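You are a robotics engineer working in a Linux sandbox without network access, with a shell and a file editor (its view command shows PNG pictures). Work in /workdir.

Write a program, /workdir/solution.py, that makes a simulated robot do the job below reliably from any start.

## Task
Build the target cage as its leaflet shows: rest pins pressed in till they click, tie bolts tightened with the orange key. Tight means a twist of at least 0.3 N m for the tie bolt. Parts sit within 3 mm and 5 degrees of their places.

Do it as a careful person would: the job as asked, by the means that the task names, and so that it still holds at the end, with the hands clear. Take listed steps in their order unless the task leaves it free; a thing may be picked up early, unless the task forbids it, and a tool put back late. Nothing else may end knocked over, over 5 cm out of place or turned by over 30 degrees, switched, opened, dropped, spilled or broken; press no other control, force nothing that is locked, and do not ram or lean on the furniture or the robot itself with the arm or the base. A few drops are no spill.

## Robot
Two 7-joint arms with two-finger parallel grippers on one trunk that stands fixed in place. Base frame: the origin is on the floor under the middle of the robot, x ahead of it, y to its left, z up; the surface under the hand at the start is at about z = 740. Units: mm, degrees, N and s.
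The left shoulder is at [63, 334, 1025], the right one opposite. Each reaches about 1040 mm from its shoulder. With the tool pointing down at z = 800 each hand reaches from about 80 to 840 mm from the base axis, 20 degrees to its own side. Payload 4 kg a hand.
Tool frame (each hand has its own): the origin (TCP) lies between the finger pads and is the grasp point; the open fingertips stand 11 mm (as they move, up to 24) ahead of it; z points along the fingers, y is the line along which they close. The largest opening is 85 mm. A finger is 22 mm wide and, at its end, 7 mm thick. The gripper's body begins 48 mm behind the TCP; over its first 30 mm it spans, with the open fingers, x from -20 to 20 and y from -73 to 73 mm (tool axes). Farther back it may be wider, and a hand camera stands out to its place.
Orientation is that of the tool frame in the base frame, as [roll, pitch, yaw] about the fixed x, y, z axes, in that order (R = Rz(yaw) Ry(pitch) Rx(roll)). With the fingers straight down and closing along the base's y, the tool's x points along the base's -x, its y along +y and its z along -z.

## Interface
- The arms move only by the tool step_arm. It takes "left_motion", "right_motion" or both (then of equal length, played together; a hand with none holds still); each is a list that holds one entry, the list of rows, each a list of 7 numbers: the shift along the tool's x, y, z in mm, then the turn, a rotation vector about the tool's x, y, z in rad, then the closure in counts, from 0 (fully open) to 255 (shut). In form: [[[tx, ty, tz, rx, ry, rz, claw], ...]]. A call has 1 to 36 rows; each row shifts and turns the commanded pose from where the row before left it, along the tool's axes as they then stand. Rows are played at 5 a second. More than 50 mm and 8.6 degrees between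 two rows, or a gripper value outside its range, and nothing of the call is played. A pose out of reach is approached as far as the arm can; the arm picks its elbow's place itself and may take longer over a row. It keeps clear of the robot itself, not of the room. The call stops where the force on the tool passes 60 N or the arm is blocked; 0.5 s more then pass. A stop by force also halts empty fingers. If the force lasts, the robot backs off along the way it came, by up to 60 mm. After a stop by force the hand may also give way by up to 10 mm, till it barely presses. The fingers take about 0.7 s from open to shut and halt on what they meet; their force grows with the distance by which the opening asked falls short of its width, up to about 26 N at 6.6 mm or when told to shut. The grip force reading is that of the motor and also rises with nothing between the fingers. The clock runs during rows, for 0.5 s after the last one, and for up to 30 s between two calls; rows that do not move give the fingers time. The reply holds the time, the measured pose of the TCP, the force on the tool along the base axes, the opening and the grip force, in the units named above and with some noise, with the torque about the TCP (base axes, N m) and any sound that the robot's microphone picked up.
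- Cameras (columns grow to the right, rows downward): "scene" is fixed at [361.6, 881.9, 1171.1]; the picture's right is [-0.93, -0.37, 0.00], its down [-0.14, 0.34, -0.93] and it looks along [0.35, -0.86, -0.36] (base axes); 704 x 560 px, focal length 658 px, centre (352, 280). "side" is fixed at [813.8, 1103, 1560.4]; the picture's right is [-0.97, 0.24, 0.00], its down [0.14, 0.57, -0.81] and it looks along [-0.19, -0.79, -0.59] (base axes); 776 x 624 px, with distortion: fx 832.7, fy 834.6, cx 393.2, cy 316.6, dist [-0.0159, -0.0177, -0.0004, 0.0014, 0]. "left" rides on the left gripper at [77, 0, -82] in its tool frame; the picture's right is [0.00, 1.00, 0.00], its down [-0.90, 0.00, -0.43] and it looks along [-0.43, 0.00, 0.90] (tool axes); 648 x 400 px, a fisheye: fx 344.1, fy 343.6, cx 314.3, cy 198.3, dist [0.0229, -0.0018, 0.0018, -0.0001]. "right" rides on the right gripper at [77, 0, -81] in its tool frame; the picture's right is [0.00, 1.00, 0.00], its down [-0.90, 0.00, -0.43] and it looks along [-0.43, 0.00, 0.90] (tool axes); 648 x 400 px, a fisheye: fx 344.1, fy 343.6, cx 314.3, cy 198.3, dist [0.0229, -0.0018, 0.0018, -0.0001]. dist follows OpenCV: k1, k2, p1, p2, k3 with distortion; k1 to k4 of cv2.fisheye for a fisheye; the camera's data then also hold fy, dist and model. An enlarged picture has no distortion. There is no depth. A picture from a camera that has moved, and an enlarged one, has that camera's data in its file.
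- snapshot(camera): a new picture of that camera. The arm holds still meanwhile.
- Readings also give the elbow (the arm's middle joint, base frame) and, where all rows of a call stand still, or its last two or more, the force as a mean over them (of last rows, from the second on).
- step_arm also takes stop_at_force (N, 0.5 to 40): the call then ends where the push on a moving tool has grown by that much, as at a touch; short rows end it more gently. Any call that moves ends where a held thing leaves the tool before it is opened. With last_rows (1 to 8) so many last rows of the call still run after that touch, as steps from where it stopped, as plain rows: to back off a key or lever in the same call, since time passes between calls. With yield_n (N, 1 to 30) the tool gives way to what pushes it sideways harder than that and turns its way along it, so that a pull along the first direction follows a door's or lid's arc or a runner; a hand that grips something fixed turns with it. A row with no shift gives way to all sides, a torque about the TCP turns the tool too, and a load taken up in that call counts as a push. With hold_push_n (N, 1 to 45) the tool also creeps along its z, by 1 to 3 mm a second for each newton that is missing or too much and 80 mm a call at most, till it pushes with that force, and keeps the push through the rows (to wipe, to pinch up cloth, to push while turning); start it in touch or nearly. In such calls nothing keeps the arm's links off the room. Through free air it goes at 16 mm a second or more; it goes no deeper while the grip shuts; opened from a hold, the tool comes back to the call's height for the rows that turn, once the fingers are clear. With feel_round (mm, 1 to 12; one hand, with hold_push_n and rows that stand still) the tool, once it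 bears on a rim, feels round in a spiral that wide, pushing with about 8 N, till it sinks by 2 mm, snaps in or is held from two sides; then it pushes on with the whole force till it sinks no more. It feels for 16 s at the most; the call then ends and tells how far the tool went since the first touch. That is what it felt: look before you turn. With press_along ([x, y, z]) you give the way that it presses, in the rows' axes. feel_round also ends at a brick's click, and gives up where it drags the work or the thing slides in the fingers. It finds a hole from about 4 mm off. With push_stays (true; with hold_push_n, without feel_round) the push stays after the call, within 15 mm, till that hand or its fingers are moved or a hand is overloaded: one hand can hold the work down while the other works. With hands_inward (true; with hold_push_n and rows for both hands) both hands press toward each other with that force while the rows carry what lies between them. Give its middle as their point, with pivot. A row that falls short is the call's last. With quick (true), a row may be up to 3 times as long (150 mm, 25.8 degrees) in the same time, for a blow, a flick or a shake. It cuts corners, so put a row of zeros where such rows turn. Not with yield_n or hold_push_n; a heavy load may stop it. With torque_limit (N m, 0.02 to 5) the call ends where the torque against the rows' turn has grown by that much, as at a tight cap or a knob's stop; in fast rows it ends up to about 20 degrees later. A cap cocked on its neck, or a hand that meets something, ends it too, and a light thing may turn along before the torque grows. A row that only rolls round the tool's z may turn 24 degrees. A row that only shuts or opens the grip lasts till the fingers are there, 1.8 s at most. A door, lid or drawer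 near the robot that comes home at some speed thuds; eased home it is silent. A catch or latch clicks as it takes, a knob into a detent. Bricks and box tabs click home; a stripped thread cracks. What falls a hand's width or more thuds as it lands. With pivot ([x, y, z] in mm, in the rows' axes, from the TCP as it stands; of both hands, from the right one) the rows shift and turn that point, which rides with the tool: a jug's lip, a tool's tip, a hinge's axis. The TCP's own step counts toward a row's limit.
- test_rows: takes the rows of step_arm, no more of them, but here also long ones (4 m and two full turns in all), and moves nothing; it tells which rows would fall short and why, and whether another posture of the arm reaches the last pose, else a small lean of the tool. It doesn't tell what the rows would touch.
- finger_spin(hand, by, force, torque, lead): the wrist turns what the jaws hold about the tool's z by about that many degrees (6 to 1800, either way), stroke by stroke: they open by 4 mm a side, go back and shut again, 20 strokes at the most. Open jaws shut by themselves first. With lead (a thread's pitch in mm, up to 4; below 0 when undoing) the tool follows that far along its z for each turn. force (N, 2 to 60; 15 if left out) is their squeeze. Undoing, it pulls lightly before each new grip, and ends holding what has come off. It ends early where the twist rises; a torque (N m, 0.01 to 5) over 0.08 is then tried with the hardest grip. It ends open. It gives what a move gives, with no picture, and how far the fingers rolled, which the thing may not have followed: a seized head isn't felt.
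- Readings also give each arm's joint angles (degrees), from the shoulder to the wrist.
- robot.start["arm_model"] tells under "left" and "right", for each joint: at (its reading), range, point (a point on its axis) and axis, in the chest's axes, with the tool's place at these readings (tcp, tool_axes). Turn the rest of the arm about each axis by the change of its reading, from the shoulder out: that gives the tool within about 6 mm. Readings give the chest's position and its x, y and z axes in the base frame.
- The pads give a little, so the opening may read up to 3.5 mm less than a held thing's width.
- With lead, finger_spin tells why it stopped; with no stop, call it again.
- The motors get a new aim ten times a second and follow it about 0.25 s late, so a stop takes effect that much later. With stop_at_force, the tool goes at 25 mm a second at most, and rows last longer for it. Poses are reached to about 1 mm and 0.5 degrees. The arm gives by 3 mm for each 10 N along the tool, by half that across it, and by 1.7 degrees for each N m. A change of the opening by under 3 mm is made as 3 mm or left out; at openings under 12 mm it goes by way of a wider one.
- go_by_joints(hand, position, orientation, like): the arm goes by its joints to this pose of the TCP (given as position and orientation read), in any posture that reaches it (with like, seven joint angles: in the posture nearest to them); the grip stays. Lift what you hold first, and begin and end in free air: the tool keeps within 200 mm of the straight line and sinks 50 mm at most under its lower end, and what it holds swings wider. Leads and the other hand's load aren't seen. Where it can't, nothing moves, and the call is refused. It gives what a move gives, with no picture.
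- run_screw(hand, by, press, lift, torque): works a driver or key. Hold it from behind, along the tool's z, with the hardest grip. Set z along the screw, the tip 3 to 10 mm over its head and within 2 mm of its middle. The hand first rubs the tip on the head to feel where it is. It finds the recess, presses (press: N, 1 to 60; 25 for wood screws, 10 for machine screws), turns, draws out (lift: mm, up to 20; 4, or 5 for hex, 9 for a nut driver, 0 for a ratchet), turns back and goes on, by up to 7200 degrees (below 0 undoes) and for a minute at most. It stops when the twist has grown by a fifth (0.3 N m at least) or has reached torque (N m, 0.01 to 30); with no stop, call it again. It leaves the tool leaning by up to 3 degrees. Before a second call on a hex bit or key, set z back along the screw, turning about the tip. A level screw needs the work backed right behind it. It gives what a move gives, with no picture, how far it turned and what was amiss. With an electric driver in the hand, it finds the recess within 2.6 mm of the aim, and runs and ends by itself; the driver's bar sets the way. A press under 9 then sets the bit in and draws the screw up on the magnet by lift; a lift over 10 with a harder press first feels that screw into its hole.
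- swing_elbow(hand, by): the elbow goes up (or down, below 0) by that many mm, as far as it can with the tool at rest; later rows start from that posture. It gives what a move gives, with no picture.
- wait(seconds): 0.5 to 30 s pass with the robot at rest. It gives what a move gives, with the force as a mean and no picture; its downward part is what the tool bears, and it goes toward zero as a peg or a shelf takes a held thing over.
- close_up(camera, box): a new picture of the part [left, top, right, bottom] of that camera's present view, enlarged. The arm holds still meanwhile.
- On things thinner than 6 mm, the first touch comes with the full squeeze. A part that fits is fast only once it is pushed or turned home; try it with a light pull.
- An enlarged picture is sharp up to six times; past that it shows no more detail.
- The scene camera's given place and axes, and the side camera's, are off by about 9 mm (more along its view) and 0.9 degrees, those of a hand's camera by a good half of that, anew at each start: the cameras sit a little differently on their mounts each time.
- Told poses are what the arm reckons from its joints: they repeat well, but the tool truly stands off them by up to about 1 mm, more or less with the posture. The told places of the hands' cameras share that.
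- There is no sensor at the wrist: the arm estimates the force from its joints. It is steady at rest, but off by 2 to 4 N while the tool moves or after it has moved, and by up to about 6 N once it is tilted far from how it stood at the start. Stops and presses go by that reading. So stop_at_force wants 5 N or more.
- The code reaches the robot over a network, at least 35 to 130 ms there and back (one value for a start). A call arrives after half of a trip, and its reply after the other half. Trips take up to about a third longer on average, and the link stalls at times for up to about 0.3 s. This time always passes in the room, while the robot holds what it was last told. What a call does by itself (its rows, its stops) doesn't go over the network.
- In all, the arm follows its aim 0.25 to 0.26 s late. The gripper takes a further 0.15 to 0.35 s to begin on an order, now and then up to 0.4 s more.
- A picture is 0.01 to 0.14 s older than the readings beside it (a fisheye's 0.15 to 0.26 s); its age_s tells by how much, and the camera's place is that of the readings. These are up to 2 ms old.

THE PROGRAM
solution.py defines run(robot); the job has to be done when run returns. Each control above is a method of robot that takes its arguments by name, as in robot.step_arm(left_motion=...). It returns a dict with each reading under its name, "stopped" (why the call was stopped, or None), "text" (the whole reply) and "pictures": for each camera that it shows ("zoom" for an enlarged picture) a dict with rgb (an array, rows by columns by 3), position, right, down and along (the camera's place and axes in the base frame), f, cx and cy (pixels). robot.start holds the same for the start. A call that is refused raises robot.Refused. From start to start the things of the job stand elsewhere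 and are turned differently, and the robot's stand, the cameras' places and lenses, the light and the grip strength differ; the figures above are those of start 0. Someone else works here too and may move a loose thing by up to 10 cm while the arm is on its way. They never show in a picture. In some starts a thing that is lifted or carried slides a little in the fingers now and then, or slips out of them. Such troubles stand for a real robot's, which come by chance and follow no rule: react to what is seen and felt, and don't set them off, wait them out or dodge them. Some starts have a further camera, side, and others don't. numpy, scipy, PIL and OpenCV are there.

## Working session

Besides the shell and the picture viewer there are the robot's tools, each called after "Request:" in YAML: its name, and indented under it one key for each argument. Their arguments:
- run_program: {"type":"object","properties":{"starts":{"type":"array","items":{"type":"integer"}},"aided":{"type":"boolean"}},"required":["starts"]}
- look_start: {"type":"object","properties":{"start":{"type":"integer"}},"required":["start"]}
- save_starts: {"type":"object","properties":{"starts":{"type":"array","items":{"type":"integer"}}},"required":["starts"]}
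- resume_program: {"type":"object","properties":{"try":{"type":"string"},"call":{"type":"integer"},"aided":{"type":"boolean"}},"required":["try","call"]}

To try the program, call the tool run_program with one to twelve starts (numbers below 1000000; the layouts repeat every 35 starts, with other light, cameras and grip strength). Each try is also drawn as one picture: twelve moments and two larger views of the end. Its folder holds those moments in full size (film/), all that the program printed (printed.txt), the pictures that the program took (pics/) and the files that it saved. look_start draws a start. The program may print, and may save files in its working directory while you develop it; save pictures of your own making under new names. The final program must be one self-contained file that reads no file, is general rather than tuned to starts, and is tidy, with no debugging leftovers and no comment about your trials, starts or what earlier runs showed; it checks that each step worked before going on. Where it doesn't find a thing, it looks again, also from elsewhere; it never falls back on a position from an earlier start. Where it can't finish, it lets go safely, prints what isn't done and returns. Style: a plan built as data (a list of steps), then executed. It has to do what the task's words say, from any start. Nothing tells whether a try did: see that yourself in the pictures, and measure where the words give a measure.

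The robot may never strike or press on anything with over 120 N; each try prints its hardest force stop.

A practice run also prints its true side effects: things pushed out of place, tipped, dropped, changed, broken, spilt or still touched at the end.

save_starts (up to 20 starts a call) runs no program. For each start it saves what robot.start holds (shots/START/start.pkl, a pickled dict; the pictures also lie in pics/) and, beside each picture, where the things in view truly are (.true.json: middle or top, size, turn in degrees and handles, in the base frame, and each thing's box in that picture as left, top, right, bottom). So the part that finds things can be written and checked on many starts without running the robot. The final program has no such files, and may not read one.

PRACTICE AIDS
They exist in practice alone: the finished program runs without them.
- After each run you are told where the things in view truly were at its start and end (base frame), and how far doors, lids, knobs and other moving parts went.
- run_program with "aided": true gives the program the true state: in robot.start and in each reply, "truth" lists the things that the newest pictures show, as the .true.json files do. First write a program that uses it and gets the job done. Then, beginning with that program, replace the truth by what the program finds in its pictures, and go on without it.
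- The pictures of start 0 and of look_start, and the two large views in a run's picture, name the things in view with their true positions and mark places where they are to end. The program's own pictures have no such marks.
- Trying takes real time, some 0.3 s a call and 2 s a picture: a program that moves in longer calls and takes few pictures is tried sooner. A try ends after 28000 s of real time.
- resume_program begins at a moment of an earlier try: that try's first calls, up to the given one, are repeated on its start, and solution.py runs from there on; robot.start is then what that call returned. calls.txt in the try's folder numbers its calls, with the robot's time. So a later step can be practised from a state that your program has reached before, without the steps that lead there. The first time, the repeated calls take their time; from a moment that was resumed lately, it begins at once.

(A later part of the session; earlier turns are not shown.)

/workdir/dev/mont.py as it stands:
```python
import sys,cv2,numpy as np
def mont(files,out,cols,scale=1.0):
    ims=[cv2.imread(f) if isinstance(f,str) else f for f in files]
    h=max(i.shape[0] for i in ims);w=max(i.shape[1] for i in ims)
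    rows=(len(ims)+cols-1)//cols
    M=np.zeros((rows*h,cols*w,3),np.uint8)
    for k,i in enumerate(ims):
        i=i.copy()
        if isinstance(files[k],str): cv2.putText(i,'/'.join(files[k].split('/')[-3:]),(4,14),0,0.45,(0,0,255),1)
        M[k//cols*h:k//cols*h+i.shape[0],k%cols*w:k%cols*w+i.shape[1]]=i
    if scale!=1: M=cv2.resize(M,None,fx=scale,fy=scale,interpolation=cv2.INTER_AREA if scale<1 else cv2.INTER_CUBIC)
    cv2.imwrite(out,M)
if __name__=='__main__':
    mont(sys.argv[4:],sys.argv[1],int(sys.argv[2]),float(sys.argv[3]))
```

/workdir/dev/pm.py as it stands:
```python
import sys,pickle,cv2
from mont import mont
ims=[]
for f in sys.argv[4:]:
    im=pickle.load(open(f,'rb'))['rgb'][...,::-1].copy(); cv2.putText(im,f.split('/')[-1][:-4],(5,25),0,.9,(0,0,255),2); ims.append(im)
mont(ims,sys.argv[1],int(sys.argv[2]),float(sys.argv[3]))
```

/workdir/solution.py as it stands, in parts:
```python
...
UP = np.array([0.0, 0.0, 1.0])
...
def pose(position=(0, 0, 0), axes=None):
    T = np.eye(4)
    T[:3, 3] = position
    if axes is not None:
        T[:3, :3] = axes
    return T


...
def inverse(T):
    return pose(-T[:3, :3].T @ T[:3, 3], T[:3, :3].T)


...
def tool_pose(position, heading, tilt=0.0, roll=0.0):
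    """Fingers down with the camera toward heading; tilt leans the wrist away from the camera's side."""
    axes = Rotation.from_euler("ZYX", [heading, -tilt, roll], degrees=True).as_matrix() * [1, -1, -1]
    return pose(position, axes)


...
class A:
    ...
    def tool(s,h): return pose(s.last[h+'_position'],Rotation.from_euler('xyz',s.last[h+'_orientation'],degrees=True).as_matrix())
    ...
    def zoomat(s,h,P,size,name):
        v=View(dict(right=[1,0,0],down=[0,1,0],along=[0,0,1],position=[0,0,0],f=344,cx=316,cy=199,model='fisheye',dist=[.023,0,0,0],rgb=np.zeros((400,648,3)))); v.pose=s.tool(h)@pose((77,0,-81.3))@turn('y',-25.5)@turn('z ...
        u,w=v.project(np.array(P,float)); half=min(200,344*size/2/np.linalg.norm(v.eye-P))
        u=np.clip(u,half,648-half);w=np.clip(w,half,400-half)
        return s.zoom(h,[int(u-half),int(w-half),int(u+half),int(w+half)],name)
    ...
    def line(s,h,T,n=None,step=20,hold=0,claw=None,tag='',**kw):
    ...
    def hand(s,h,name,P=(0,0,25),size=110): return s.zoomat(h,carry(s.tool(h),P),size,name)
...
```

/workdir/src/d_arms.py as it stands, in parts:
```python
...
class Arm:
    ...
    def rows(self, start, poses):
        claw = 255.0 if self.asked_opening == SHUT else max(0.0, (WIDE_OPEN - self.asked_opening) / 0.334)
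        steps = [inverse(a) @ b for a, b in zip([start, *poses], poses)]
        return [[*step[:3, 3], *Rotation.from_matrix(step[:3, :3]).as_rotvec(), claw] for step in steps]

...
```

Request:
run_program:
  starts: [7,42]

```text
start 7: the program ran to its end; ended at 201 s after 63 calls; force stops 0; side effects: none; picture: runs/011_start7/film.png
truly, at the start (base frame, mm): cage base plate middle [567.0, -38.0, 747.0], turned -89.0 degrees; hexagon post middle [406.0, 222.0, 770.0], turned 4.0 degrees; hexagon post middle [637.0, 97.0, 770.0], turned -26.0 degrees; hexagon post middle [391.0, 104.0, 770.0], turned -167.0 degrees; hexagon post middle [332.0, 162.0, 770.0], turned 140.0 degrees; hexagon post middle [548.0, 241.0, 770.0], turned -174.0 degrees; hexagon post middle [451.0, 250.0, 770.0], turned -85.0 degrees; hexagon post middle [392.0, 176.0, 770.0], turned 146.0 degrees; hexagon post middle [688.0, 236.0, 770.0], turned -65.0 degrees; long cage bar middle [359.0, -24.0, 748.0], turned -99.0 degrees; short cage bar middle [476.0, -98.0, 748.0], turned -90.0 degrees; long cage bar middle [429.0, -30.0, 748.0], turned -86.0 degrees; short cage bar middle [481.0, 39.0, 748.0], turned -91.0 degrees; tie bolt middle [533.0, -195.0, 814.0], turned -86.0 degrees; tie bolt middle [537.0, -259.0, 814.0], turned -86.0 degrees; tie bolt middle [593.0, -192.0, 814.0], turned -86.0 degrees
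truly, at the end (base frame, mm): cage base plate middle [540.0, -37.0, 747.0], turned -107.0 degrees; hexagon post middle [406.0, 222.0, 770.0], turned 4.0 degrees; hexagon post middle [637.0, 97.0, 770.0], turned -26.0 degrees; hexagon post middle [391.0, 104.0, 770.0], turned -167.0 degrees; hexagon post middle [332.0, 162.0, 770.0], turned 140.0 degrees; hexagon post middle [548.0, 241.0, 770.0], turned -174.0 degrees; hexagon post middle [451.0, 250.0, 770.0], turned -85.0 degrees; hexagon post middle [392.0, 176.0, 770.0], turned 146.0 degrees; hexagon post middle [688.0, 236.0, 770.0], turned -65.0 degrees; long cage bar middle [359.0, -24.0, 748.0], turned -99.0 degrees; short cage bar middle [450.0, -94.0, 748.0], turned -105.0 degrees; long cage bar middle [421.0, -29.0, 748.0], turned -92.0 degrees; short cage bar middle [478.0, 39.0, 748.0], turned -95.0 degrees; tie bolt middle [482.0, -103.0, 816.0], turned 20.0 degrees; tie bolt middle [537.0, -259.0, 814.0], turned -86.0 degrees; tie bolt middle [551.0, -124.0, 819.0], turned -102.0 degrees
urned: 0.0 | stopped: the bit has found no recess
two dt 55.500000000000014 real 85.32226991653442
t: 167.3 | right_position: [530.6, -118.6, 980.8] | right_orientation: [-179.8, 0.3, -112.9] | right_force: [1.8, -1.1, -0.5] | right_torque: [0.12, 0.28, -0.07] | right_grip_width: 15.5 | right_finger_force: 43.5 | right_joint angles: [24.5, 30.7, 0.9, 77.2, -0.5, 71.8, -136.6] | right_elbow: [258.0, -246.0, 1387.0] | turned: 744.0
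up [529.7, -118.4, 1005.9] e [-0.9  0.2  0.1] F [-0.01, -0.02, -0.19] M [-0.03, 0.05, -0.09] w 15.5 44.1   dt 1.5
go right [ 455.3 -232.1 1010. ] 93.85 0 err [-0.3  0.7  1.1] [-0.2  0.1  0.2] F [0.3, 0.0, 0.2] 15.5 None t 174.9 q [-19.5, 21.9, -46.9, 93.6, 16.7, 72.0, 63.5] 6.7
hover [454.6, -231.8, 871.1] e [-0.7  0.3  1.1] F [0.28, -0.8, -0.04] M [0.2, 0.03, 0.01] w 15.5 43.7   dt 1.7
kb guard [455.6, -232.2, 837.9] e [ 0.3 -0.1  5.9] F [0.3, 0.5, 1.5] M [-0.08, -0.01, 0.02] w 15.5 43.7 stopped in row 8 (right hand): the force on the tool changed by as muc  dt 2.4
grip [455.2, -231.2, 837.8] e [-0.4  1.  -0.1] F [0.55, 0.53, 0.47] M [-0.02, 0.13, 0.05] w 38.5 0.0   dt 1.2
up [454.9, -231.9, 907.6] e [-0.7  0.3 -0.3] F [-1.08, -0.02, -0.18] M [-0.02, -0.14, -0.1] w 38.5 0.1   dt 1.3
go right [ 500. -200. 1000.] 4 0 err [-0.8  0.2  0.1] [ 0.1 -0.2 -0.1] F [-0.2, -0.3, 0.1] 38.5 None t 185.7 q [3.0, 23.9, -19.8, 86.4, 8.3, 71.0, -19.9] 3.0
go right [ 603.8 -116.4 1000. ] 4 0 err [-1.   0.3  0. ] [ 0.1 -0.1 -0.1] F [-0.2, -0.5, -0.4] 28.5 None t 187.3 q [13.7, 41.3, -17.4, 56.4, 11.4, 83.6, -24.3] 1.1
go right [ 603.8 -116.4  900. ] 4 0 err [-1.6  0.4 -0.1] [ 0.1 -0.1 -0.1] F [0.0, 0.5, 0.5] 28.5 None t 188.9 q [12.6, 45.3, -17.9, 67.9, 13.5, 68.6, -26.4] 1.8
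grip [602.8, -118.7, 900.4] e [-1.  -2.3  0.4] F [-0.98, -1.43, 2.19] M [-0.28, -0.13, -0.08] w 20.8 44.2   dt 1.3
drag [579.5, -120.1, 900.6] e [ 0.7 -3.7  0.6] F [2.56, -3.96, 1.07] M [-0.01, 0.08, -0.06] w 20.5 43.7   dt 1.8
drag [555.8, -120.3, 901.0] e [ 2.  -3.9  1. ] F [3.72, -4.09, 1.18] M [-0.18, 0.04, -0.04] w 20.5 43.6   dt 1.7
drag [535.8, -118.5, 909.4] e [ 7.  -2.1  9.4] F [8.5, -3.45, 11.55] M [0.0, -0.24, -0.25] w 20.5 44.1   dt 1.8
drag [513.5, -115.2, 915.4] e [ 9.7  1.2 15.4] F [11.61, 0.59, 21.43] M [0.03, -0.27, -0.26] w 20.5 43.6   dt 1.7
grip [513.9, -115.2, 915.3] e [10.1  1.2 15.3] F [0.66, 0.46, 0.77] M [0.04, -0.14, -0.03] w 28.5 0.0   dt 2.1
up [503.6, -116.4, 980.4] e [-0.2  0.   0.4] F [-0.16, -0.56, 0.37] M [0.14, 0.07, -0.12] w 28.5 0.1   dt 1.8

start 42: the program ran to its end; ended at 182 s after 63 calls; force stops 0; side effects: none; picture: runs/011_start42/film.png
truly, at the start (base frame, mm): cage base plate middle [567.0, -38.0, 747.0], turned -89.0 degrees; hexagon post middle [406.0, 222.0, 770.0], turned 4.0 degrees; hexagon post middle [637.0, 97.0, 770.0], turned -26.0 degrees; hexagon post middle [391.0, 104.0, 770.0], turned -167.0 degrees; hexagon post middle [332.0, 162.0, 770.0], turned 140.0 degrees; hexagon post middle [548.0, 241.0, 770.0], turned -174.0 degrees; hexagon post middle [451.0, 250.0, 770.0], turned -85.0 degrees; hexagon post middle [392.0, 177.0, 770.0], turned 146.0 degrees; hexagon post middle [688.0, 236.0, 770.0], turned -65.0 degrees; long cage bar middle [359.0, -24.0, 748.0], turned -99.0 degrees; short cage bar middle [476.0, -98.0, 748.0], turned -90.0 degrees; long cage bar middle [429.0, -30.0, 748.0], turned -86.0 degrees; short cage bar middle [481.0, 39.0, 748.0], turned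 -91.0 degrees; tie bolt middle [533.0, -195.0, 814.0], turned -86.0 degrees; tie bolt middle [537.0, -259.0, 814.0], turned -86.0 degrees; tie bolt middle [593.0, -191.0, 814.0], turned -86.0 degrees
truly, at the end (base frame, mm): cage base plate middle [561.0, -50.0, 747.0], turned -114.0 degrees; hexagon post middle [406.0, 222.0, 770.0], turned 4.0 degrees; hexagon post middle [637.0, 97.0, 770.0], turned -26.0 degrees; hexagon post middle [391.0, 104.0, 770.0], turned -167.0 degrees; hexagon post middle [332.0, 162.0, 770.0], turned 140.0 degrees; hexagon post middle [548.0, 241.0, 770.0], turned -174.0 degrees; hexagon post middle [451.0, 250.0, 770.0], turned -85.0 degrees; hexagon post middle [392.0, 177.0, 770.0], turned 146.0 degrees; hexagon post middle [688.0, 236.0, 770.0], turned -65.0 degrees; long cage bar middle [359.0, -24.0, 748.0], turned -99.0 degrees; short cage bar middle [461.0, -95.0, 748.0], turned -102.0 degrees; long cage bar middle [427.0, -30.0, 748.0], turned -87.0 degrees; short cage bar middle [481.0, 39.0, 748.0], turned -91.0 degrees; tie bolt middle [495.0, -108.0, 815.0], turned -104.0 degrees; tie bolt middle [537.0, -259.0, 814.0], turned -86.0 degrees; tie bolt middle [561.0, -138.0, 819.0], turned -111.0 degrees
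w: [238.8, -189.9, 1379.0] | turned: 471.0
two dt 27.19999999999999 real 43.645025968551636
t: 151.2 | right_position: [530.8, -118.2, 973.3] | right_orientation: [-179.6, 0.0, -0.3] | right_force: [0.6, -1.2, 0.3] | right_torque: [0.4, 0.28, 0.18] | right_grip_width: 15.9 | right_finger_force: 24.1 | right_joint angles: [1.2, 37.3, -41.3, 76.7, 24.2, 74.6, -43.1] | right_elbow: [312.0, -331.9, 1362.0] | turned: 441.0 | stopped: the grip bears no more twist
up [530.6, -118.3, 997.8] e [-0.2 -0.1 -0.5] F [0.96, -0.96, -1.19] M [0.27, 0.04, -0.11] w 15.9 23.7   dt 1.4
go right [ 455.3 -232.1 1010. ] 93.85 0 err [-0.3  0.3 -0.2] [-0.2 -0.1 -0.2] F [2.0, 0.1, 0.3] 15.9 None t 156.0 q [-32.1, 33.2, -73.9, 93.6, 32.7, 78.2, 47.3] 4.1
hover [455.2, -232.0, 869.7] e [-0.1  0.1 -0.3] F [-0.5, -0.88, 0.54] M [0.41, -0.26, 0.01] w 15.9 23.8   dt 1.8
kb guard [455.6, -232.0, 836.5] e [0.3 0.1 4.5] F [0.8, -1.1, 2.3] M [0.35, 0.37, 0.0] w 15.6 24.3 stopped in row 8 (right hand): the force on the tool changed by as muc  dt 2.4
grip [455.6, -232.0, 836.4] e [ 0.   0.  -0.1] F [1.07, -1.22, 1.52] M [0.32, 0.31, 0.0] w 38.4 0.1   dt 1.2
up [455.3, -232.4, 906.2] e [-0.3 -0.4 -0.3] F [0.2, -0.55, 0.08] M [0.09, -0.02, 0.05] w 38.4 0.0   dt 1.3
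go right [ 500. -200. 1000.] 4 0 err [ 0.3  0.1 -0.1] [ 0.2 -0.1 -0.2] F [0.7, -1.9, 0.2] 38.4 None t 166.9 q [-11.5, 28.8, -43.5, 85.6, 20.1, 73.5, -30.4] 3.1
go right [ 603.8 -116.4 1000. ] 4 0 err [ 0.1 -0.8 -0.6] [ 0.2  0.  -0.2] F [0.5, -2.3, 0.1] 28.5 None t 168.4 q [5.0, 45.3, -39.4, 55.6, 26.7, 86.7, -32.9] 1.5
go right [ 603.8 -116.4  900. ] 4 0 err [ 0.8 -1.4 -0.6] [ 0.1  0.2 -0.2] F [-0.4, -1.2, 0.8] 28.5 None t 170.0 q [4.2, 49.4, -36.6, 66.7, 28.2, 72.5, -35.5] 1.2
grip [605.2, -120.8, 899.4] e [ 1.4 -4.4 -0.6] F [0.23, -2.73, 0.97] M [-0.01, 0.13, 0.1] w 20.7 23.6   dt 1.2
drag [582.4, -120.1, 900.2] e [ 3.6 -3.7  0.2] F [6.37, -3.97, 1.63] M [0.19, 0.28, -0.08] w 20.7 23.8   dt 1.7
drag [561.4, -119.7, 909.3] e [ 7.6 -3.3  9.3] F [9.36, -3.89, 13.1] M [0.18, 0.05, -0.03] w 20.7 23.6   dt 1.8
drag [534.7, -117.8, 907.8] e [ 5.9 -1.4  7.8] F [6.8, -3.22, 12.73] M [0.21, 0.15, 0.15] w 20.4 24.2   dt 1.7
drag [509.8, -115.0, 907.4] e [6.  1.4 7.4] F [7.54, 0.68, 11.72] M [0.39, 0.4, 0.13] w 20.4 23.7   dt 1.8
grip [510.2, -115.1, 907.2] e [6.4 1.3 7.2] F [2.41, -2.39, 0.51] M [0.45, 0.21, 0.13] w 28.8 0.0   dt 1.6
up [504.7, -117.6, 979.5] e [ 0.9 -1.2 -0.5] F [-0.43, -1.16, -0.36] M [0.29, -0.04, 0.02] w 28.8 0.0   dt 1.8
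```

```bash
cd /workdir; for r in 011_start7 011_start42; do grep -E "^(one|two|t:|k |lift|b. guard|go right \[ 531)" runs/$r/printed.txt | cut -c1-420; done; cd dev; python pm.py ../v/a.png 4 0.6 ../runs/011_start7/{kD,s0,s1,s2}.pkl ../runs/011_start42/{kD,s0,s1,s2}.pkl
```

```text
lift [532.2, -194.7, 1065.5] e [-0.5  0.2  0.5] F [-1.01, -1.0, 1.12] M [0.17, -0.1, 0.04] w 13.2 43.6   dt 1.9
b0 guard [531.2, -118.7, 906.6] e [-0.6 -1.1  7.3] F [-0.6, 0.6, 2.4] M [-0.19, -0.04, 0.02] w 13.2 43.6 stopped in row 5 (right hand): the force on the tool changed by as muc  dt 1.8
lift [592.8, -191.9, 1064.7] e [-0.2  0.1 -0.3] F [-0.72, 0.07, -0.08] M [0.03, -0.11, -0.01] w 13.2 43.7   dt 1.9
b1 guard [605.1, -118.0, 906.1] e [ 1.3 -1.6  6.8] F [1.4, -1.7, 0.8] M [-0.01, 0.23, -0.03] w 13.2 43.8 stopped in row 5 (right hand): the force on the tool changed by as muc  dt 1.9
k down [455.2, -233.0, 835.2] e [-0.1 -0.9  0.2] F [0.6, -0.3, 0.4] M [0.05, 0.02, 0.07] w 38.5 0.1   dt 1.7
lift [455.0, -232.5, 1010.7] e [-0.3 -0.4  0.7] F [0.0, 0.51, -0.07] M [-0.05, 0.11, -0.07] w 15.5 43.6   dt 2.0
go right [ 531.6 -118.  1010. ] 60 0 err [0.2 0.  0. ] [-0.1 -0.2  0.3] F [-1.1, -0.6, -0.4] 15.5 None t 54.1 q [6.6, 33.5, -31.7, 72.0, 17.3, 78.9, 23.0] 2.5
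go right [ 531.6 -118.   986. ] 60 0 err [-0.2  0.   0.2] [-0.  -0.1  0.3] F [0.0, 0.2, -0.5] 15.5 None t 55.2 q [6.6, 34.4, -31.2, 75.1, 17.8, 75.1, 22.5] 1.7
one dt 56.599999999999994 real 67.05361533164978
t: 111.8 | right_position: [532.1, -118.0, 982.9] | right_orientation: [179.4, 0.9, -121.0] | right_force: [-0.7, -0.3, 7.2] | right_mean force: [-0.75, -0.31, 6.17] | right_torque: [-0.01, -0.08, 0.1] | right_grip_width: 15.5 | right_finger_force: 43.8 | right_joint angles: [-9.6, 67.3, -102.8, 75.1, 69.9, 106.2, 167.9] | right_elbow: [438.0, -407.0, 1192.7] | turned: 0.0 | stopped: the bit has found no recess
two dt 55.500000000000014 real 85.32226991653442
t: 167.3 | right_position: [530.6, -118.6, 980.8] | right_orientation: [-179.8, 0.3, -112.9] | right_force: [1.8, -1.1, -0.5] | right_torque: [0.12, 0.28, -0.07] | right_grip_width: 15.5 | right_finger_force: 43.5 | right_joint angles: [24.5, 30.7, 0.9, 77.2, -0.5, 71.8, -136.6] | right_elbow: [258.0, -246.0, 1387.0] | turned: 744.0
lift [533.1, -194.7, 1064.9] e [ 0.4  0.2 -0.1] F [0.84, -1.42, 1.34] M [0.22, 0.1, 0.11] w 13.2 23.8   dt 1.9
b0 guard [531.5, -118.1, 905.9] e [-0.3 -0.5  6.6] F [0.4, -0.6, 2.5] M [0.1, 0.0, 0.16] w 13.2 23.9 stopped in row 5 (right hand): the force on the tool changed by as muc  dt 1.7
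lift [592.9, -191.1, 1065.0] e [-0.1  0.9  0. ] F [-0.01, -0.91, -1.23] M [0.2, -0.15, 0.0] w 13.2 23.7   dt 2.0
b1 guard [604.5, -116.9, 905.8] e [ 0.7 -0.5  6.5] F [-0.2, -0.9, 1.9] M [0.2, -0.02, -0.03] w 13.2 24.5 stopped in row 5 (right hand): the force on the tool changed by as muc  dt 1.8
k down [454.1, -231.7, 836.2] e [-1.2  0.4  1.2] F [0.5, -1.8, 1.1] M [0.38, -0.01, 0.15] w 38.7 0.0   dt 1.8
lift [454.4, -231.9, 1011.4] e [-0.9  0.2  1.4] F [0.15, -1.57, 0.24] M [0.33, 0.16, -0.02] w 15.6 23.8   dt 2.0
go right [ 531.6 -118.  1010. ] 60 0 err [0.1 0.1 0.9] [-0.1  0.   0. ] F [0.2, -0.8, 0.7] 15.6 None t 53.9 q [14.4, 31.3, -17.1, 72.1, 9.0, 78.0, 29.0] 2.2
go right [ 531.6 -118.   986. ] 60 0 err [-0.9  0.2  0.9] [-0.1  0.   0. ] F [1.1, -0.5, 0.1] 15.6 None t 55.0 q [14.3, 32.1, -16.9, 75.3, 9.3, 74.1, 28.6] 1.2
one dt 69.0 real 95.21418333053589
t: 124.0 | right_position: [531.1, -118.2, 980.2] | right_orientation: [-179.9, -0.2, -161.1] | right_force: [0.1, -1.9, -0.9] | right_torque: [0.4, 0.1, 0.05] | right_grip_width: 15.6 | right_finger_force: 24.1 | right_joint angles: [39.5, 32.4, 26.4, 77.1, -14.2, 74.1, -173.8] | right_elbow: [238.8, -189.9, 1379.0] | turned: 471.0
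two dt 27.19999999999999 real 43.645025968551636
t: 151.2 | right_position: [530.8, -118.2, 973.3] | right_orientation: [-179.6, 0.0, -0.3] | right_force: [0.6, -1.2, 0.3] | right_torque: [0.4, 0.28, 0.18] | right_grip_width: 15.9 | right_finger_force: 24.1 | right_joint angles: [1.2, 37.3, -41.3, 76.7, 24.2, 74.6, -43.1] | right_elbow: [312.0, -331.9, 1362.0] | turned: 441.0 | stopped: the grip bears no more twist
```

View /workdir/v/a.png

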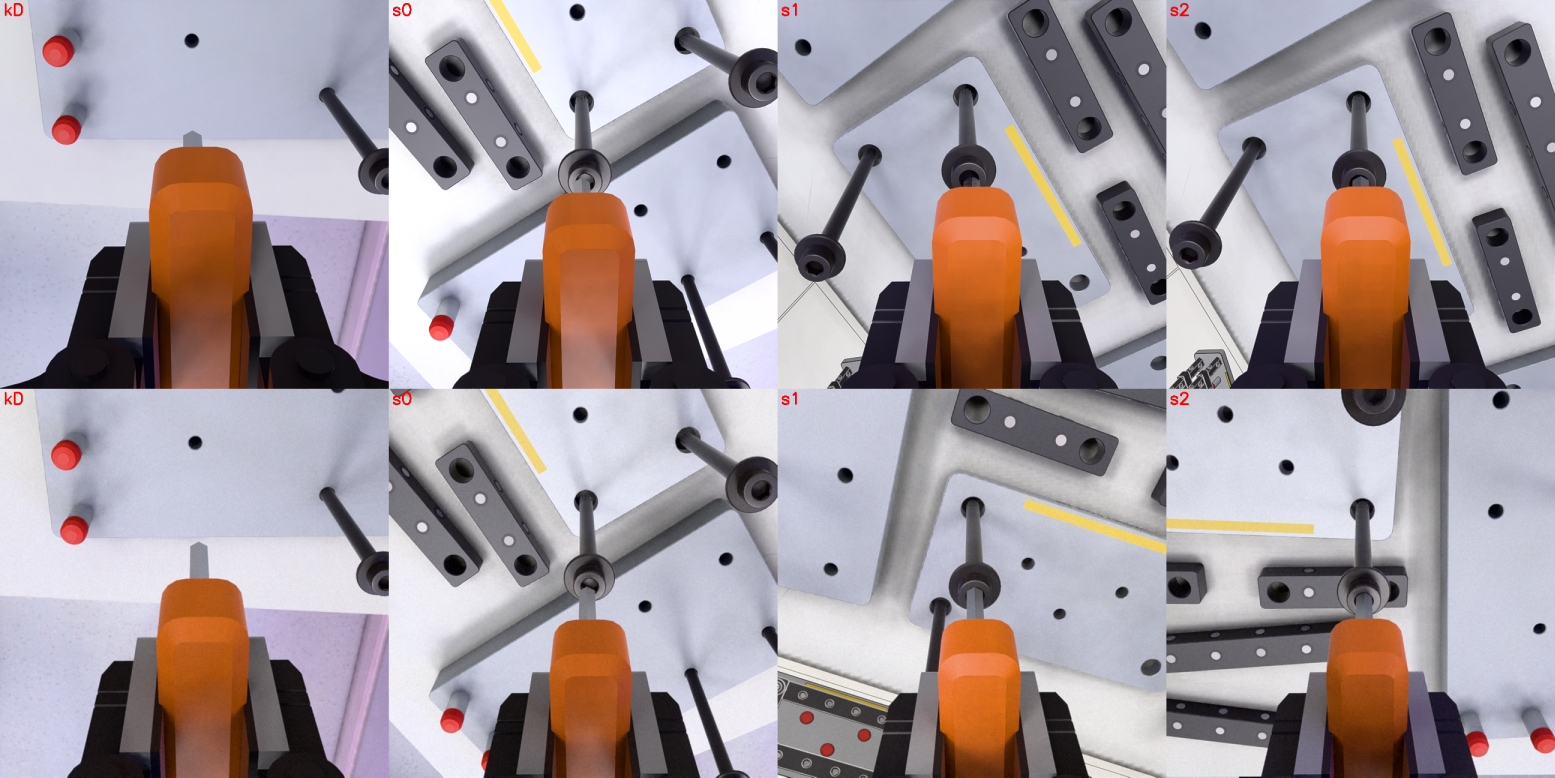

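View /workdir/runs/011_start42/film.png

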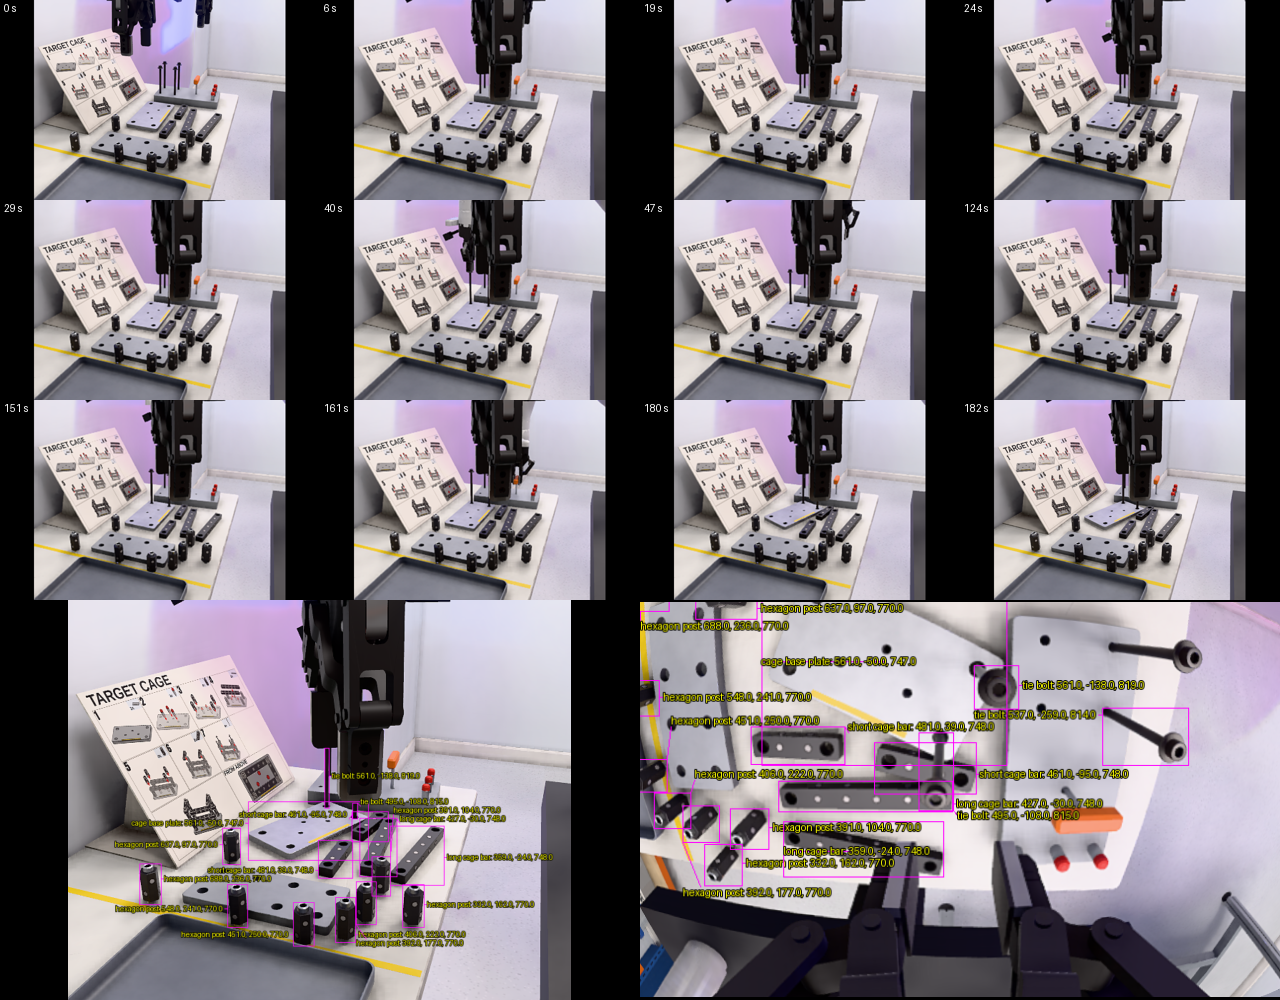

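```bash
cd /workdir; grep -n run_screw runs/011_start42/calls.txt; cat > dev/e5.py <<'EOF'
def run(robot):
    a=A(robot); h='right'; a.claw[h]=255
    C=np.array([531.1,-118.2,0]); TOP=889.3+90.7
    def at(hd,z,d=(0,0,0)): return tool_pose(C+UP*z+d,hd)
    def stroke(hd0,hd1,z,d=(0,0,0),tag='',step=8,**kw):
        n=int(np.ceil(abs(hd1-hd0)/step)); rows=[];Tk=a.aim[h]
        for k in range(1,n+1):
            Tn=at(hd0+(hd1-hd0)*k/n,z,d); D=inverse(Tk)@Tn; rows.append([*D[:3,3],*Rotation.from_matrix(D[:3,:3]).as_rotvec(),255]); Tk=Tn
        rows+=[[0,0,0,0,0,0,255]]*3
        t0=a.last['t']; a.last=L=robot.step_arm(right_motion=[rows],**kw)
        print(tag,L['right_position'],'hd',L['right_orientation'],'F',L.get('right_mean force'),'M',L['right_torque'],'w',L['right_grip_width'],L['right_finger_force'],'q7',L['right_joint angles'][6],L['stopped'],L.get('heard'),round(L['t']-t0,1))
        a.aim[h]=a.tool(h) if L['stopped'] else Tk
        return L
    a.line(h,at(60,TOP+6),hold=2,tag='hover'); stroke(60,140,TOP+6,tag='wind')
    for d in ((0,0,0),(0.7,0,0),(0,1.2,0),(-1.7,0,0)):
        a.line(h,at(140,TOP+4,d),hold=2,tag='over'); a.line(h,at(140,TOP-3,d),step=3,hold=2,tag=f'press {d}')
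        for k in range(3): stroke(140-25*k,115-25*k,TOP-3,d,tag=' turn')
        a.line(h,at(65,TOP-7,d),step=3,hold=2,tag=' deeper')
        a.line(h,at(65,TOP+6,d),hold=1,tag=' out'); stroke(65,140,TOP+6,step=24,quick=True,tag=' back')
    for k in range(5):
        z=TOP-4-0.7*k
        a.line(h,at(140,z),step=4,hold=2,tag='press'); stroke(140,70,z,tag='in'); a.line(h,at(70,z-2.5),step=3,hold=2,tag=' deeper')
        L=stroke(70,-100,z-3,tag='run',torque_limit=0.15)
        if L['stopped']: break
        a.line(h,at(-100,TOP+6),hold=1,tag=' out'); stroke(-100,140,TOP+6,step=24,quick=True,tag=' back')
    hd=a.last['right_orientation'][2]; stroke(hd,hd+12,z-3,tag='relax'); hd+=12
    for k in range(14): stroke(hd,hd-4,z-3,tag='tight'); hd-=4
    a.hand(h,'t1',(0,0,60),140)
    for k in range(5): stroke(hd,hd+6,z-3,tag='relax'); hd+=6
    a.line(h,at(hd,TOP+6),hold=1,tag=' out'); a.hand(h,'t2',(0,0,60),140)
EOF
cat dev/base_old.py dev/e5.py > solution.py
```

```text
41:41 124.0 s run_screw
43:43 151.2 s run_screw
```

Request:
resume_program:
  try: "runs/011_start42"
  call: 40

```text
start 42: the program ran to its end; ended at 152 s after 61 calls; force stops 0; side effects: tc key is still touched; picture: runs/012_start42/film.png
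truly, at the start (base frame, mm): cage base plate middle [567.0, -38.0, 747.0], turned -89.0 degrees; hexagon post middle [406.0, 222.0, 770.0], turned 4.0 degrees; hexagon post middle [637.0, 97.0, 770.0], turned -26.0 degrees; hexagon post middle [391.0, 104.0, 770.0], turned -167.0 degrees; hexagon post middle [332.0, 162.0, 770.0], turned 140.0 degrees; hexagon post middle [548.0, 241.0, 770.0], turned -174.0 degrees; hexagon post middle [451.0, 250.0, 770.0], turned -85.0 degrees; hexagon post middle [392.0, 177.0, 770.0], turned 146.0 degrees; hexagon post middle [688.0, 236.0, 770.0], turned -65.0 degrees; long cage bar middle [359.0, -24.0, 748.0], turned -99.0 degrees; short cage bar middle [476.0, -98.0, 748.0], turned -90.0 degrees; long cage bar middle [429.0, -30.0, 748.0], turned -86.0 degrees; short cage bar middle [481.0, 39.0, 748.0], turned -91.0 degrees; tie bolt middle [533.0, -195.0, 814.0], turned -86.0 degrees; tie bolt middle [537.0, -259.0, 814.0], turned -86.0 degrees; tie bolt middle [593.0, -191.0, 814.0], turned -86.0 degrees
truly, at the end (base frame, mm): cage base plate middle [565.0, -40.0, 747.0], turned -89.0 degrees; hexagon post middle [406.0, 222.0, 770.0], turned 4.0 degrees; hexagon post middle [637.0, 97.0, 770.0], turned -26.0 degrees; hexagon post middle [391.0, 104.0, 770.0], turned -167.0 degrees; hexagon post middle [332.0, 162.0, 770.0], turned 140.0 degrees; hexagon post middle [548.0, 241.0, 770.0], turned -174.0 degrees; hexagon post middle [451.0, 250.0, 770.0], turned -85.0 degrees; hexagon post middle [392.0, 177.0, 770.0], turned 146.0 degrees; hexagon post middle [688.0, 236.0, 770.0], turned -65.0 degrees; long cage bar middle [359.0, -24.0, 748.0], turned -99.0 degrees; short cage bar middle [476.0, -98.0,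 748.0], turned -90.0 degrees; long cage bar middle [429.0, -30.0, 748.0], turned -86.0 degrees; short cage bar middle [481.0, 39.0, 748.0], turned -91.0 degrees; tie bolt middle [530.0, -121.0, 818.0], turned -163.0 degrees; tie bolt middle [537.0, -259.0, 814.0], turned -86.0 degrees; tie bolt middle [602.0, -120.0, 819.0], turned -87.0 degrees
532.0, -118.9, 975.4] hd [179.7, -0.4, -46.9] F [-0.13, -3.58, 4.88] M [0.16, -0.24, -0.11] w 15.6 24.0 q7 -89.6 None None 1.4
tight [532.1, -119.3, 975.4] hd [179.8, -0.2, -50.5] F [0.44, -3.3, 4.16] M [0.04, 0.07, 0.05] w 15.6 24.0 q7 -93.1 None None 1.3
tight [531.9, -119.5, 975.4] hd [-180.0, -0.2, -54.9] F [1.23, -2.86, 4.45] M [0.07, 0.16, 0.08] w 15.6 23.7 q7 -96.8 None None 1.4
tight [532.0, -119.6, 975.4] hd [-179.9, -0.2, -58.7] F [0.36, -1.94, 4.52] M [0.02, 0.04, -0.01] w 15.6 23.9 q7 -100.1 None None 1.3
tight [531.9, -119.4, 975.4] hd [-179.9, -0.4, -62.8] F [1.4, -3.45, 4.37] M [0.03, 0.12, 0.07] w 15.6 23.8 q7 -103.8 None None 1.4
tight [531.9, -119.4, 975.4] hd [-179.9, -0.4, -66.7] F [0.96, -3.85, 5.62] M [0.07, 0.12, 0.09] w 15.6 23.6 q7 -107.2 None None 1.3
tight [532.0, -119.6, 975.3] hd [-179.9, -0.3, -70.8] F [1.05, -3.84, 5.16] M [0.07, 0.11, -0.03] w 15.6 23.2 q7 -110.6 None None 1.4
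tight [531.9, -119.6, 975.3] hd [-179.9, -0.3, -74.8] F [1.64, -3.93, 4.44] M [-0.03, 0.09, 0.21] w 15.6 23.6 q7 -114.0 None None 1.4
tight [531.9, -119.6, 975.3] hd [-179.9, -0.3, -78.8] F [0.46, -3.24, 4.64] M [0.02, 0.06, 0.16] w 15.6 23.8 q7 -118.2 None None 1.3
tight [531.8, -119.3, 975.3] hd [-179.9, -0.5, -82.8] F [0.55, -2.75, 4.67] M [-0.14, 0.12, 0.02] w 15.6 23.5 q7 -121.8 None None 1.4
tight [531.9, -119.5, 975.3] hd [-179.9, -0.4, -86.8] F [0.17, -2.67, 4.5] M [-0.11, 0.06, 0.07] w 15.6 23.8 q7 -125.1 None None 1.3
tight [532.0, -119.6, 975.3] hd [-179.9, -0.3, -90.8] F [1.44, -3.28, 4.48] M [-0.2, 0.09, 0.16] w 15.6 23.9 q7 -128.5 None None 1.4
tight [531.9, -119.3, 975.3] hd [-179.8, -0.5, -94.8] F [0.68, -2.7, 4.53] M [-0.06, 0.15, 0.04] w 15.6 24.0 q7 -132.2 None None 1.3
relax [531.9, -119.2, 975.3] hd [-179.9, -0.4, -88.8] F [1.19, -2.83, 4.84] M [0.06, 0.13, -0.06] w 15.6 24.0 q7 -126.6 None None 1.4
relax [531.7, -119.0, 975.3] hd [-179.9, -0.5, -82.8] F [0.39, -2.66, 3.79] M [-0.05, 0.05, 0.0] w 15.6 23.9 q7 -121.3 None None 1.4
relax [531.7, -119.4, 975.3] hd [-180.0, -0.3, -77.1] F [1.22, -2.59, 4.08] M [-0.07, 0.14, 0.04] w 15.6 24.1 q7 -116.6 None None 1.4
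relax [531.5, -119.4, 975.3] hd [180.0, -0.3, -71.2] F [-0.07, -0.88, 4.63] M [-0.12, -0.07, 0.11] w 15.6 24.1 q7 -111.3 None None 1.3
relax [531.3, -119.3, 975.4] hd [-180.0, -0.3, -65.0] F [1.33, -3.95, 4.66] M [0.08, 0.12, 0.07] w 15.6 23.4 q7 -105.7 None None 1.4
 out [531.0, -118.3, 986.0] e [-0.1 -0.1  0. ] F [0.4, -0.9, -0.5] M [0.35, -0.09, 0.0] w 15.6 23.9   dt 0.9
```

```bash
cd /workdir; cut -c1-260 runs/012_start42/printed.txt
```

```text
hover [531.6, -118.5, 985.7] e [ 0.5 -0.3 -0.3] F [0.56, -0.91, 0.5] M [0.28, 0.0, 0.09] w 15.6 24.1   dt 1.2
wind [531.5, -118.1, 985.8] hd [180.0, 0.0, 140.0] F [-0.46, -0.41, -0.55] M [0.11, -0.03, -0.07] w 15.6 23.8 q7 100.1 None None 3.1
over [531.8, -118.0, 983.5] e [ 0.7  0.2 -0.5] F [0.19, -0.32, -0.01] M [0.13, 0.13, 0.03] w 15.6 23.7   dt 1.2
press (0, 0, 0) [532.1, -118.0, 980.6] e [1.  0.2 3.6] F [-0.32, -1.14, 6.95] M [0.1, 0.06, 0.15] w 15.6 24.0   dt 1.5
 turn [531.8, -118.2, 977.0] hd [179.9, -0.1, 115.3] F [1.97, -0.36, 1.32] M [0.24, 0.02, 0.16] w 15.6 24.2 q7 78.1 None None 2.0
 turn [532.1, -118.1, 977.0] hd [-179.9, -0.2, 90.2] F [-0.77, 0.16, 1.29] M [0.44, -0.03, 0.09] w 15.6 23.9 q7 55.9 None None 1.9
 turn [532.1, -118.2, 976.9] hd [-179.9, -0.2, 65.0] F [0.22, 0.61, 0.63] M [0.44, 0.12, 0.09] w 15.6 24.3 q7 33.5 None None 2.2
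 deeper [532.1, -118.0, 976.8] e [1.  0.2 3.8] F [-0.8, -0.17, 5.63] M [0.35, 0.19, 0.09] w 15.6 23.7   dt 1.3
 out [531.9, -118.9, 986.1] e [ 0.8 -0.7  0.1] F [0.4, -0.7, -0.6] M [0.05, 0.12, 0.04] w 15.6 24.0   dt 1.0
 back [532.1, -118.6, 986.1] hd [179.8, -0.1, 139.8] F [0.3, -0.4, -0.16] M [0.16, 0.05, 0.07] w 15.6 23.9 q7 80.5 None None 2.0
over [531.8, -118.7, 983.8] e [-0.  -0.5 -0.2] F [0.3, -0.4, 0.69] M [0.19, 0.01, 0.06] w 15.6 23.5   dt 1.2
press (0.7, 0, 0) [532.0, -118.1, 981.8] e [0.2 0.1 4.8] F [-0.1, -1.89, 8.42] M [0.12, -0.05, 0.16] w 15.6 24.5   dt 1.5
 turn [532.8, -118.4, 981.6] hd [179.6, 0.1, 115.0] F [1.25, -1.16, 8.35] M [0.2, 0.09, 0.18] w 15.6 23.5 q7 57.7 None None 2.0
 turn [533.3, -118.7, 981.5] hd [179.7, 0.0, 90.2] F [1.5, -1.7, 7.07] M [0.18, -0.03, 0.02] w 15.6 23.8 q7 36.2 None None 2.0
 turn [533.4, -118.6, 981.5] hd [179.4, 0.1, 64.9] F [1.94, -2.23, 7.68] M [0.27, 0.1, -0.08] w 15.6 24.1 q7 13.4 None None 1.9
 deeper [533.4, -118.6, 981.4] e [ 1.6 -0.4  8.4] F [0.91, -3.04, 14.53] M [0.15, 0.19, 0.06] w 15.6 23.9   dt 1.4
 out [532.4, -119.0, 986.7] e [ 0.6 -0.8  0.7] F [0.2, -0.1, -0.7] M [-0.03, 0.06, 0.09] w 15.6 23.7   dt 0.9
 back [531.9, -118.8, 986.5] hd [180.0, -0.1, 139.8] F [-0.34, -0.27, -0.37] M [0.0, -0.02, 0.2] w 15.6 23.5 q7 77.9 None None 2.4
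over [531.3, -117.6, 984.4] e [ 0.2 -0.6  0.4] F [0.01, -1.33, 0.44] M [0.25, 0.16, 0.27] w 15.6 23.4   dt 1.1
press (0, 1.2, 0) [531.4, -117.4, 981.5] e [ 0.3 -0.4  4.5] F [0.04, -1.76, 8.92] M [0.3, -0.05, 0.11] w 15.6 23.8   dt 1.6
 turn [532.2, -117.4, 981.5] hd [179.7, 0.4, 115.0] F [1.1, -0.18, 8.58] M [0.16, 0.11, 0.14] w 15.6 24.1 q7 54.8 None None 1.9
 turn [532.4, -117.9, 981.4] hd [179.7, 0.0, 90.1] F [0.9, -1.6, 7.1] M [0.25, -0.09, 0.04] w 15.6 23.3 q7 33.1 None None 2.0
 turn [532.3, -117.4, 981.4] hd [179.6, 0.0, 65.2] F [1.46, -0.98, 7.34] M [0.12, -0.12, 0.05] w 15.6 23.6 q7 10.6 None None 1.9
 deeper [532.2, -117.4, 981.3] e [ 1.1 -0.4  8.3] F [0.4, -1.38, 13.95] M [0.12, -0.03, 0.05] w 15.6 23.8   dt 1.4
 out [531.6, -117.4, 986.3] e [ 0.5 -0.4  0.3] F [0.1, -0.9, -0.7] M [0.3, -0.04, 0.18] w 15.6 24.2   dt 1.0
 back [531.9, -118.5, 986.3] hd [180.0, 0.3, 139.9] F [0.47, -0.88, 0.08] M [0.27, 0.05, 0.04] w 15.6 23.8 q7 77.0 None None 2.3
over [530.1, -118.9, 984.7] e [ 0.7 -0.7  0.7] F [1.03, -1.0, 0.14] M [0.19, 0.29, 0.18] w 15.6 24.0   dt 1.2
press (-1.7, 0, 0) [530.2, -118.6, 981.4] e [ 0.8 -0.4  4.4] F [0.32, -1.85, 8.72] M [0.17, 0.17, 0.06] w 15.6 23.8   dt 1.5
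 turn [531.0, -118.7, 981.1] hd [179.6, 0.3, 115.0] F [1.77, -1.53, 8.98] M [-0.04, 0.22, 0.14] w 15.6 24.1 q7 53.8 None None 2.0
 turn [530.8, -118.7, 981.1] hd [179.6, -0.1, 90.0] F [0.37, -2.06, 7.23] M [0.24, 0.14, 0.02] w 15.6 23.8 q7 31.9 None None 2.0
 turn [530.6, -118.7, 981.0] hd [179.8, -0.3, 65.0] F [0.66, -0.91, 5.23] M [0.21, -0.07, 0.04] w 15.6 23.5 q7 9.7 None None 1.9
 deeper [530.3, -118.4, 981.0] e [ 0.9 -0.2  8. ] F [-0.06, -1.63, 11.82] M [0.13, 0.0, 0.13] w 15.6 23.8   dt 1.4
 out [529.8, -118.7, 986.2] e [ 0.4 -0.5  0.2] F [1.3, -1.8, -0.7] M [0.25, 0.2, 0.02] w 15.6 23.7   dt 0.9
 back [531.6, -118.4, 986.4] hd [-179.9, -0.1, 139.8] F [0.13, -0.94, -0.3] M [0.21, 0.02, 0.02] w 15.6 23.3 q7 76.5 None None 2.4
press [531.5, -118.0, 981.0] e [0.4 0.2 5. ] F [0.02, -2.04, 9.54] M [0.21, 0.25, 0.2] w 15.6 24.0   dt 1.5
in [532.3, -118.7, 980.9] hd [179.7, 0.1, 70.0] F [1.52, -1.54, 7.57] M [0.16, 0.0, 0.04] w 15.6 23.9 q7 12.8 None None 3.0
 deeper [532.1, -118.7, 980.9] e [ 1.  -0.5  7.4] F [1.14, -1.96, 10.74] M [0.15, -0.01, 0.04] w 15.6 23.9   dt 1.1
run [532.6, -119.9, 975.4] hd [-179.8, 0.0, -50.8] F None M [0.41, 0.13, 0.11] w 15.9 23.7 q7 -93.1 stopped in row 17 (right hand): the torque grew by the amount asked; the commanded pose is now the measured one None 6.0
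relax [532.0, -119.3, 975.4] hd [179.8, -0.2, -39.1] F [0.23, -2.66, 5.03] M [-0.08, -0.09, 0.06] w 15.6 24.0 q7 -82.8 None None 1.6
tight [532.1, -119.4, 975.4] hd [179.8, -0.1, -42.9] F [0.31, -1.51, 5.55] M [-0.08, 0.07, 0.09] w 15.6 23.4 q7 -85.9 None None 1.3
tight [532.0, -118.9, 975.4] hd [179.7, -0.4, -46.9] F [-0.13, -3.58, 4.88] M [0.16, -0.24, -0.11] w 15.6 24.0 q7 -89.6 None None 1.4
tight [532.1, -119.3, 975.4] hd [179.8, -0.2, -50.5] F [0.44, -3.3, 4.16] M [0.04, 0.07, 0.05] w 15.6 24.0 q7 -93.1 None None 1.3
tight [531.9, -119.5, 975.4] hd [-180.0, -0.2, -54.9] F [1.23, -2.86, 4.45] M [0.07, 0.16, 0.08] w 15.6 23.7 q7 -96.8 None None 1.4
tight [532.0, -119.6, 975.4] hd [-179.9, -0.2, -58.7] F [0.36, -1.94, 4.52] M [0.02, 0.04, -0.01] w 15.6 23.9 q7 -100.1 None None 1.3
tight [531.9, -119.4, 975.4] hd [-179.9, -0.4, -62.8] F [1.4, -3.45, 4.37] M [0.03, 0.12, 0.07] w 15.6 23.8 q7 -103.8 None None 1.4
tight [531.9, -119.4, 975.4] hd [-179.9, -0.4, -66.7] F [0.96, -3.85, 5.62] M [0.07, 0.12, 0.09] w 15.6 23.6 q7 -107.2 None None 1.3
tight [532.0, -119.6, 975.3] hd [-179.9, -0.3, -70.8] F [1.05, -3.84, 5.16] M [0.07, 0.11, -0.03] w 15.6 23.2 q7 -110.6 None None 1.4
tight [531.9, -119.6, 975.3] hd [-179.9, -0.3, -74.8] F [1.64, -3.93, 4.44] M [-0.03, 0.09, 0.21] w 15.6 23.6 q7 -114.0 None None 1.4
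tight [531.9, -119.6, 975.3] hd [-179.9, -0.3, -78.8] F [0.46, -3.24, 4.64] M [0.02, 0.06, 0.16] w 15.6 23.8 q7 -118.2 None None 1.3
tight [531.8, -119.3, 975.3] hd [-179.9, -0.5, -82.8] F [0.55, -2.75, 4.67] M [-0.14, 0.12, 0.02] w 15.6 23.5 q7 -121.8 None None 1.4
tight [531.9, -119.5, 975.3] hd [-179.9, -0.4, -86.8] F [0.17, -2.67, 4.5] M [-0.11, 0.06, 0.07] w 15.6 23.8 q7 -125.1 None None 1.3
tight [532.0, -119.6, 975.3] hd [-179.9, -0.3, -90.8] F [1.44, -3.28, 4.48] M [-0.2, 0.09, 0.16] w 15.6 23.9 q7 -128.5 None None 1.4
tight [531.9, -119.3, 975.3] hd [-179.8, -0.5, -94.8] F [0.68, -2.7, 4.53] M [-0.06, 0.15, 0.04] w 15.6 24.0 q7 -132.2 None None 1.3
relax [531.9, -119.2, 975.3] hd [-179.9, -0.4, -88.8] F [1.19, -2.83, 4.84] M [0.06, 0.13, -0.06] w 15.6 24.0 q7 -126.6 None None 1.4
relax [531.7, -119.0, 975.3] hd [-179.9, -0.5, -82.8] F [0.39, -2.66, 3.79] M [-0.05, 0.05, 0.0] w 15.6 23.9 q7 -121.3 None None 1.4
relax [531.7, -119.4, 975.3] hd [-180.0, -0.3, -77.1] F [1.22, -2.59, 4.08] M [-0.07, 0.14, 0.04] w 15.6 24.1 q7 -116.6 None None 1.4
relax [531.5, -119.4, 975.3] hd [180.0, -0.3, -71.2] F [-0.07, -0.88, 4.63] M [-0.12, -0.07, 0.11] w 15.6 24.1 q7 -111.3 None None 1.3
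relax [531.3, -119.3, 975.4] hd [-180.0, -0.3, -65.0] F [1.33, -3.95, 4.66] M [0.08, 0.12, 0.07] w 15.6 23.4 q7 -105.7 None None 1.4
 out [531.0, -118.3, 986.0] e [-0.1 -0.1  0. ] F [0.4, -0.9, -0.5] M [0.35, -0.09, 0.0] w 15.6 23.9   dt 0.9
```

```bash
cd /workdir; cat > dev/e6.py <<'EOF'
def run(robot):
    a=A(robot); h='right'; a.claw[h]=255
    print(robot.start['text'])
    def meas(tag,n=8):
        M=[];F=[]
        for k in range(n):
            a.last=L=robot.wait(seconds=0.5); M.append(L['right_torque'][2]); F.append(L['right_mean force'])
        print(tag,L['right_position'],L['right_orientation'],'Mz %.2f sd %.2f'%(np.mean(M),np.std(M)),np.mean(F,0).round(1),'w',L['right_grip_width'],L['right_finger_force'],L.get('heard'))
    def roll(d,dz=0):
        a.last=L=robot.step_arm(right_motion=[[[0,0,dz/2,0,0,np.radians(d/2),255]]*2])
        if L['stopped'] or L.get('heard'): print(L['stopped'],L.get('heard'))
    meas('start'); a.hand(h,'u0',(0,0,60),150)
    roll(0,2.5); meas('press')
    for k in range(16):
        roll(3); meas(f'+{3*k+3}',5)
        if k%4==3: a.hand(h,f'u{k+1}',(0,0,60),150)
    for k in range(6): roll(-6); meas(f'-{6*k+6}',5)
    a.hand(h,'u20',(0,0,60),150)
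    roll(0,-14); meas('out'); a.hand(h,'u21',(0,0,90),50)
    a.aim[h]=a.tool(h); a.line(h,a.aim[h]@pose((-25,0,0)),hold=2); a.zoomat(h,np.array([531,-118,886.]),40,'u22')
EOF
cat dev/base_old.py dev/e6.py > solution.py
```

```text
(no output)
```

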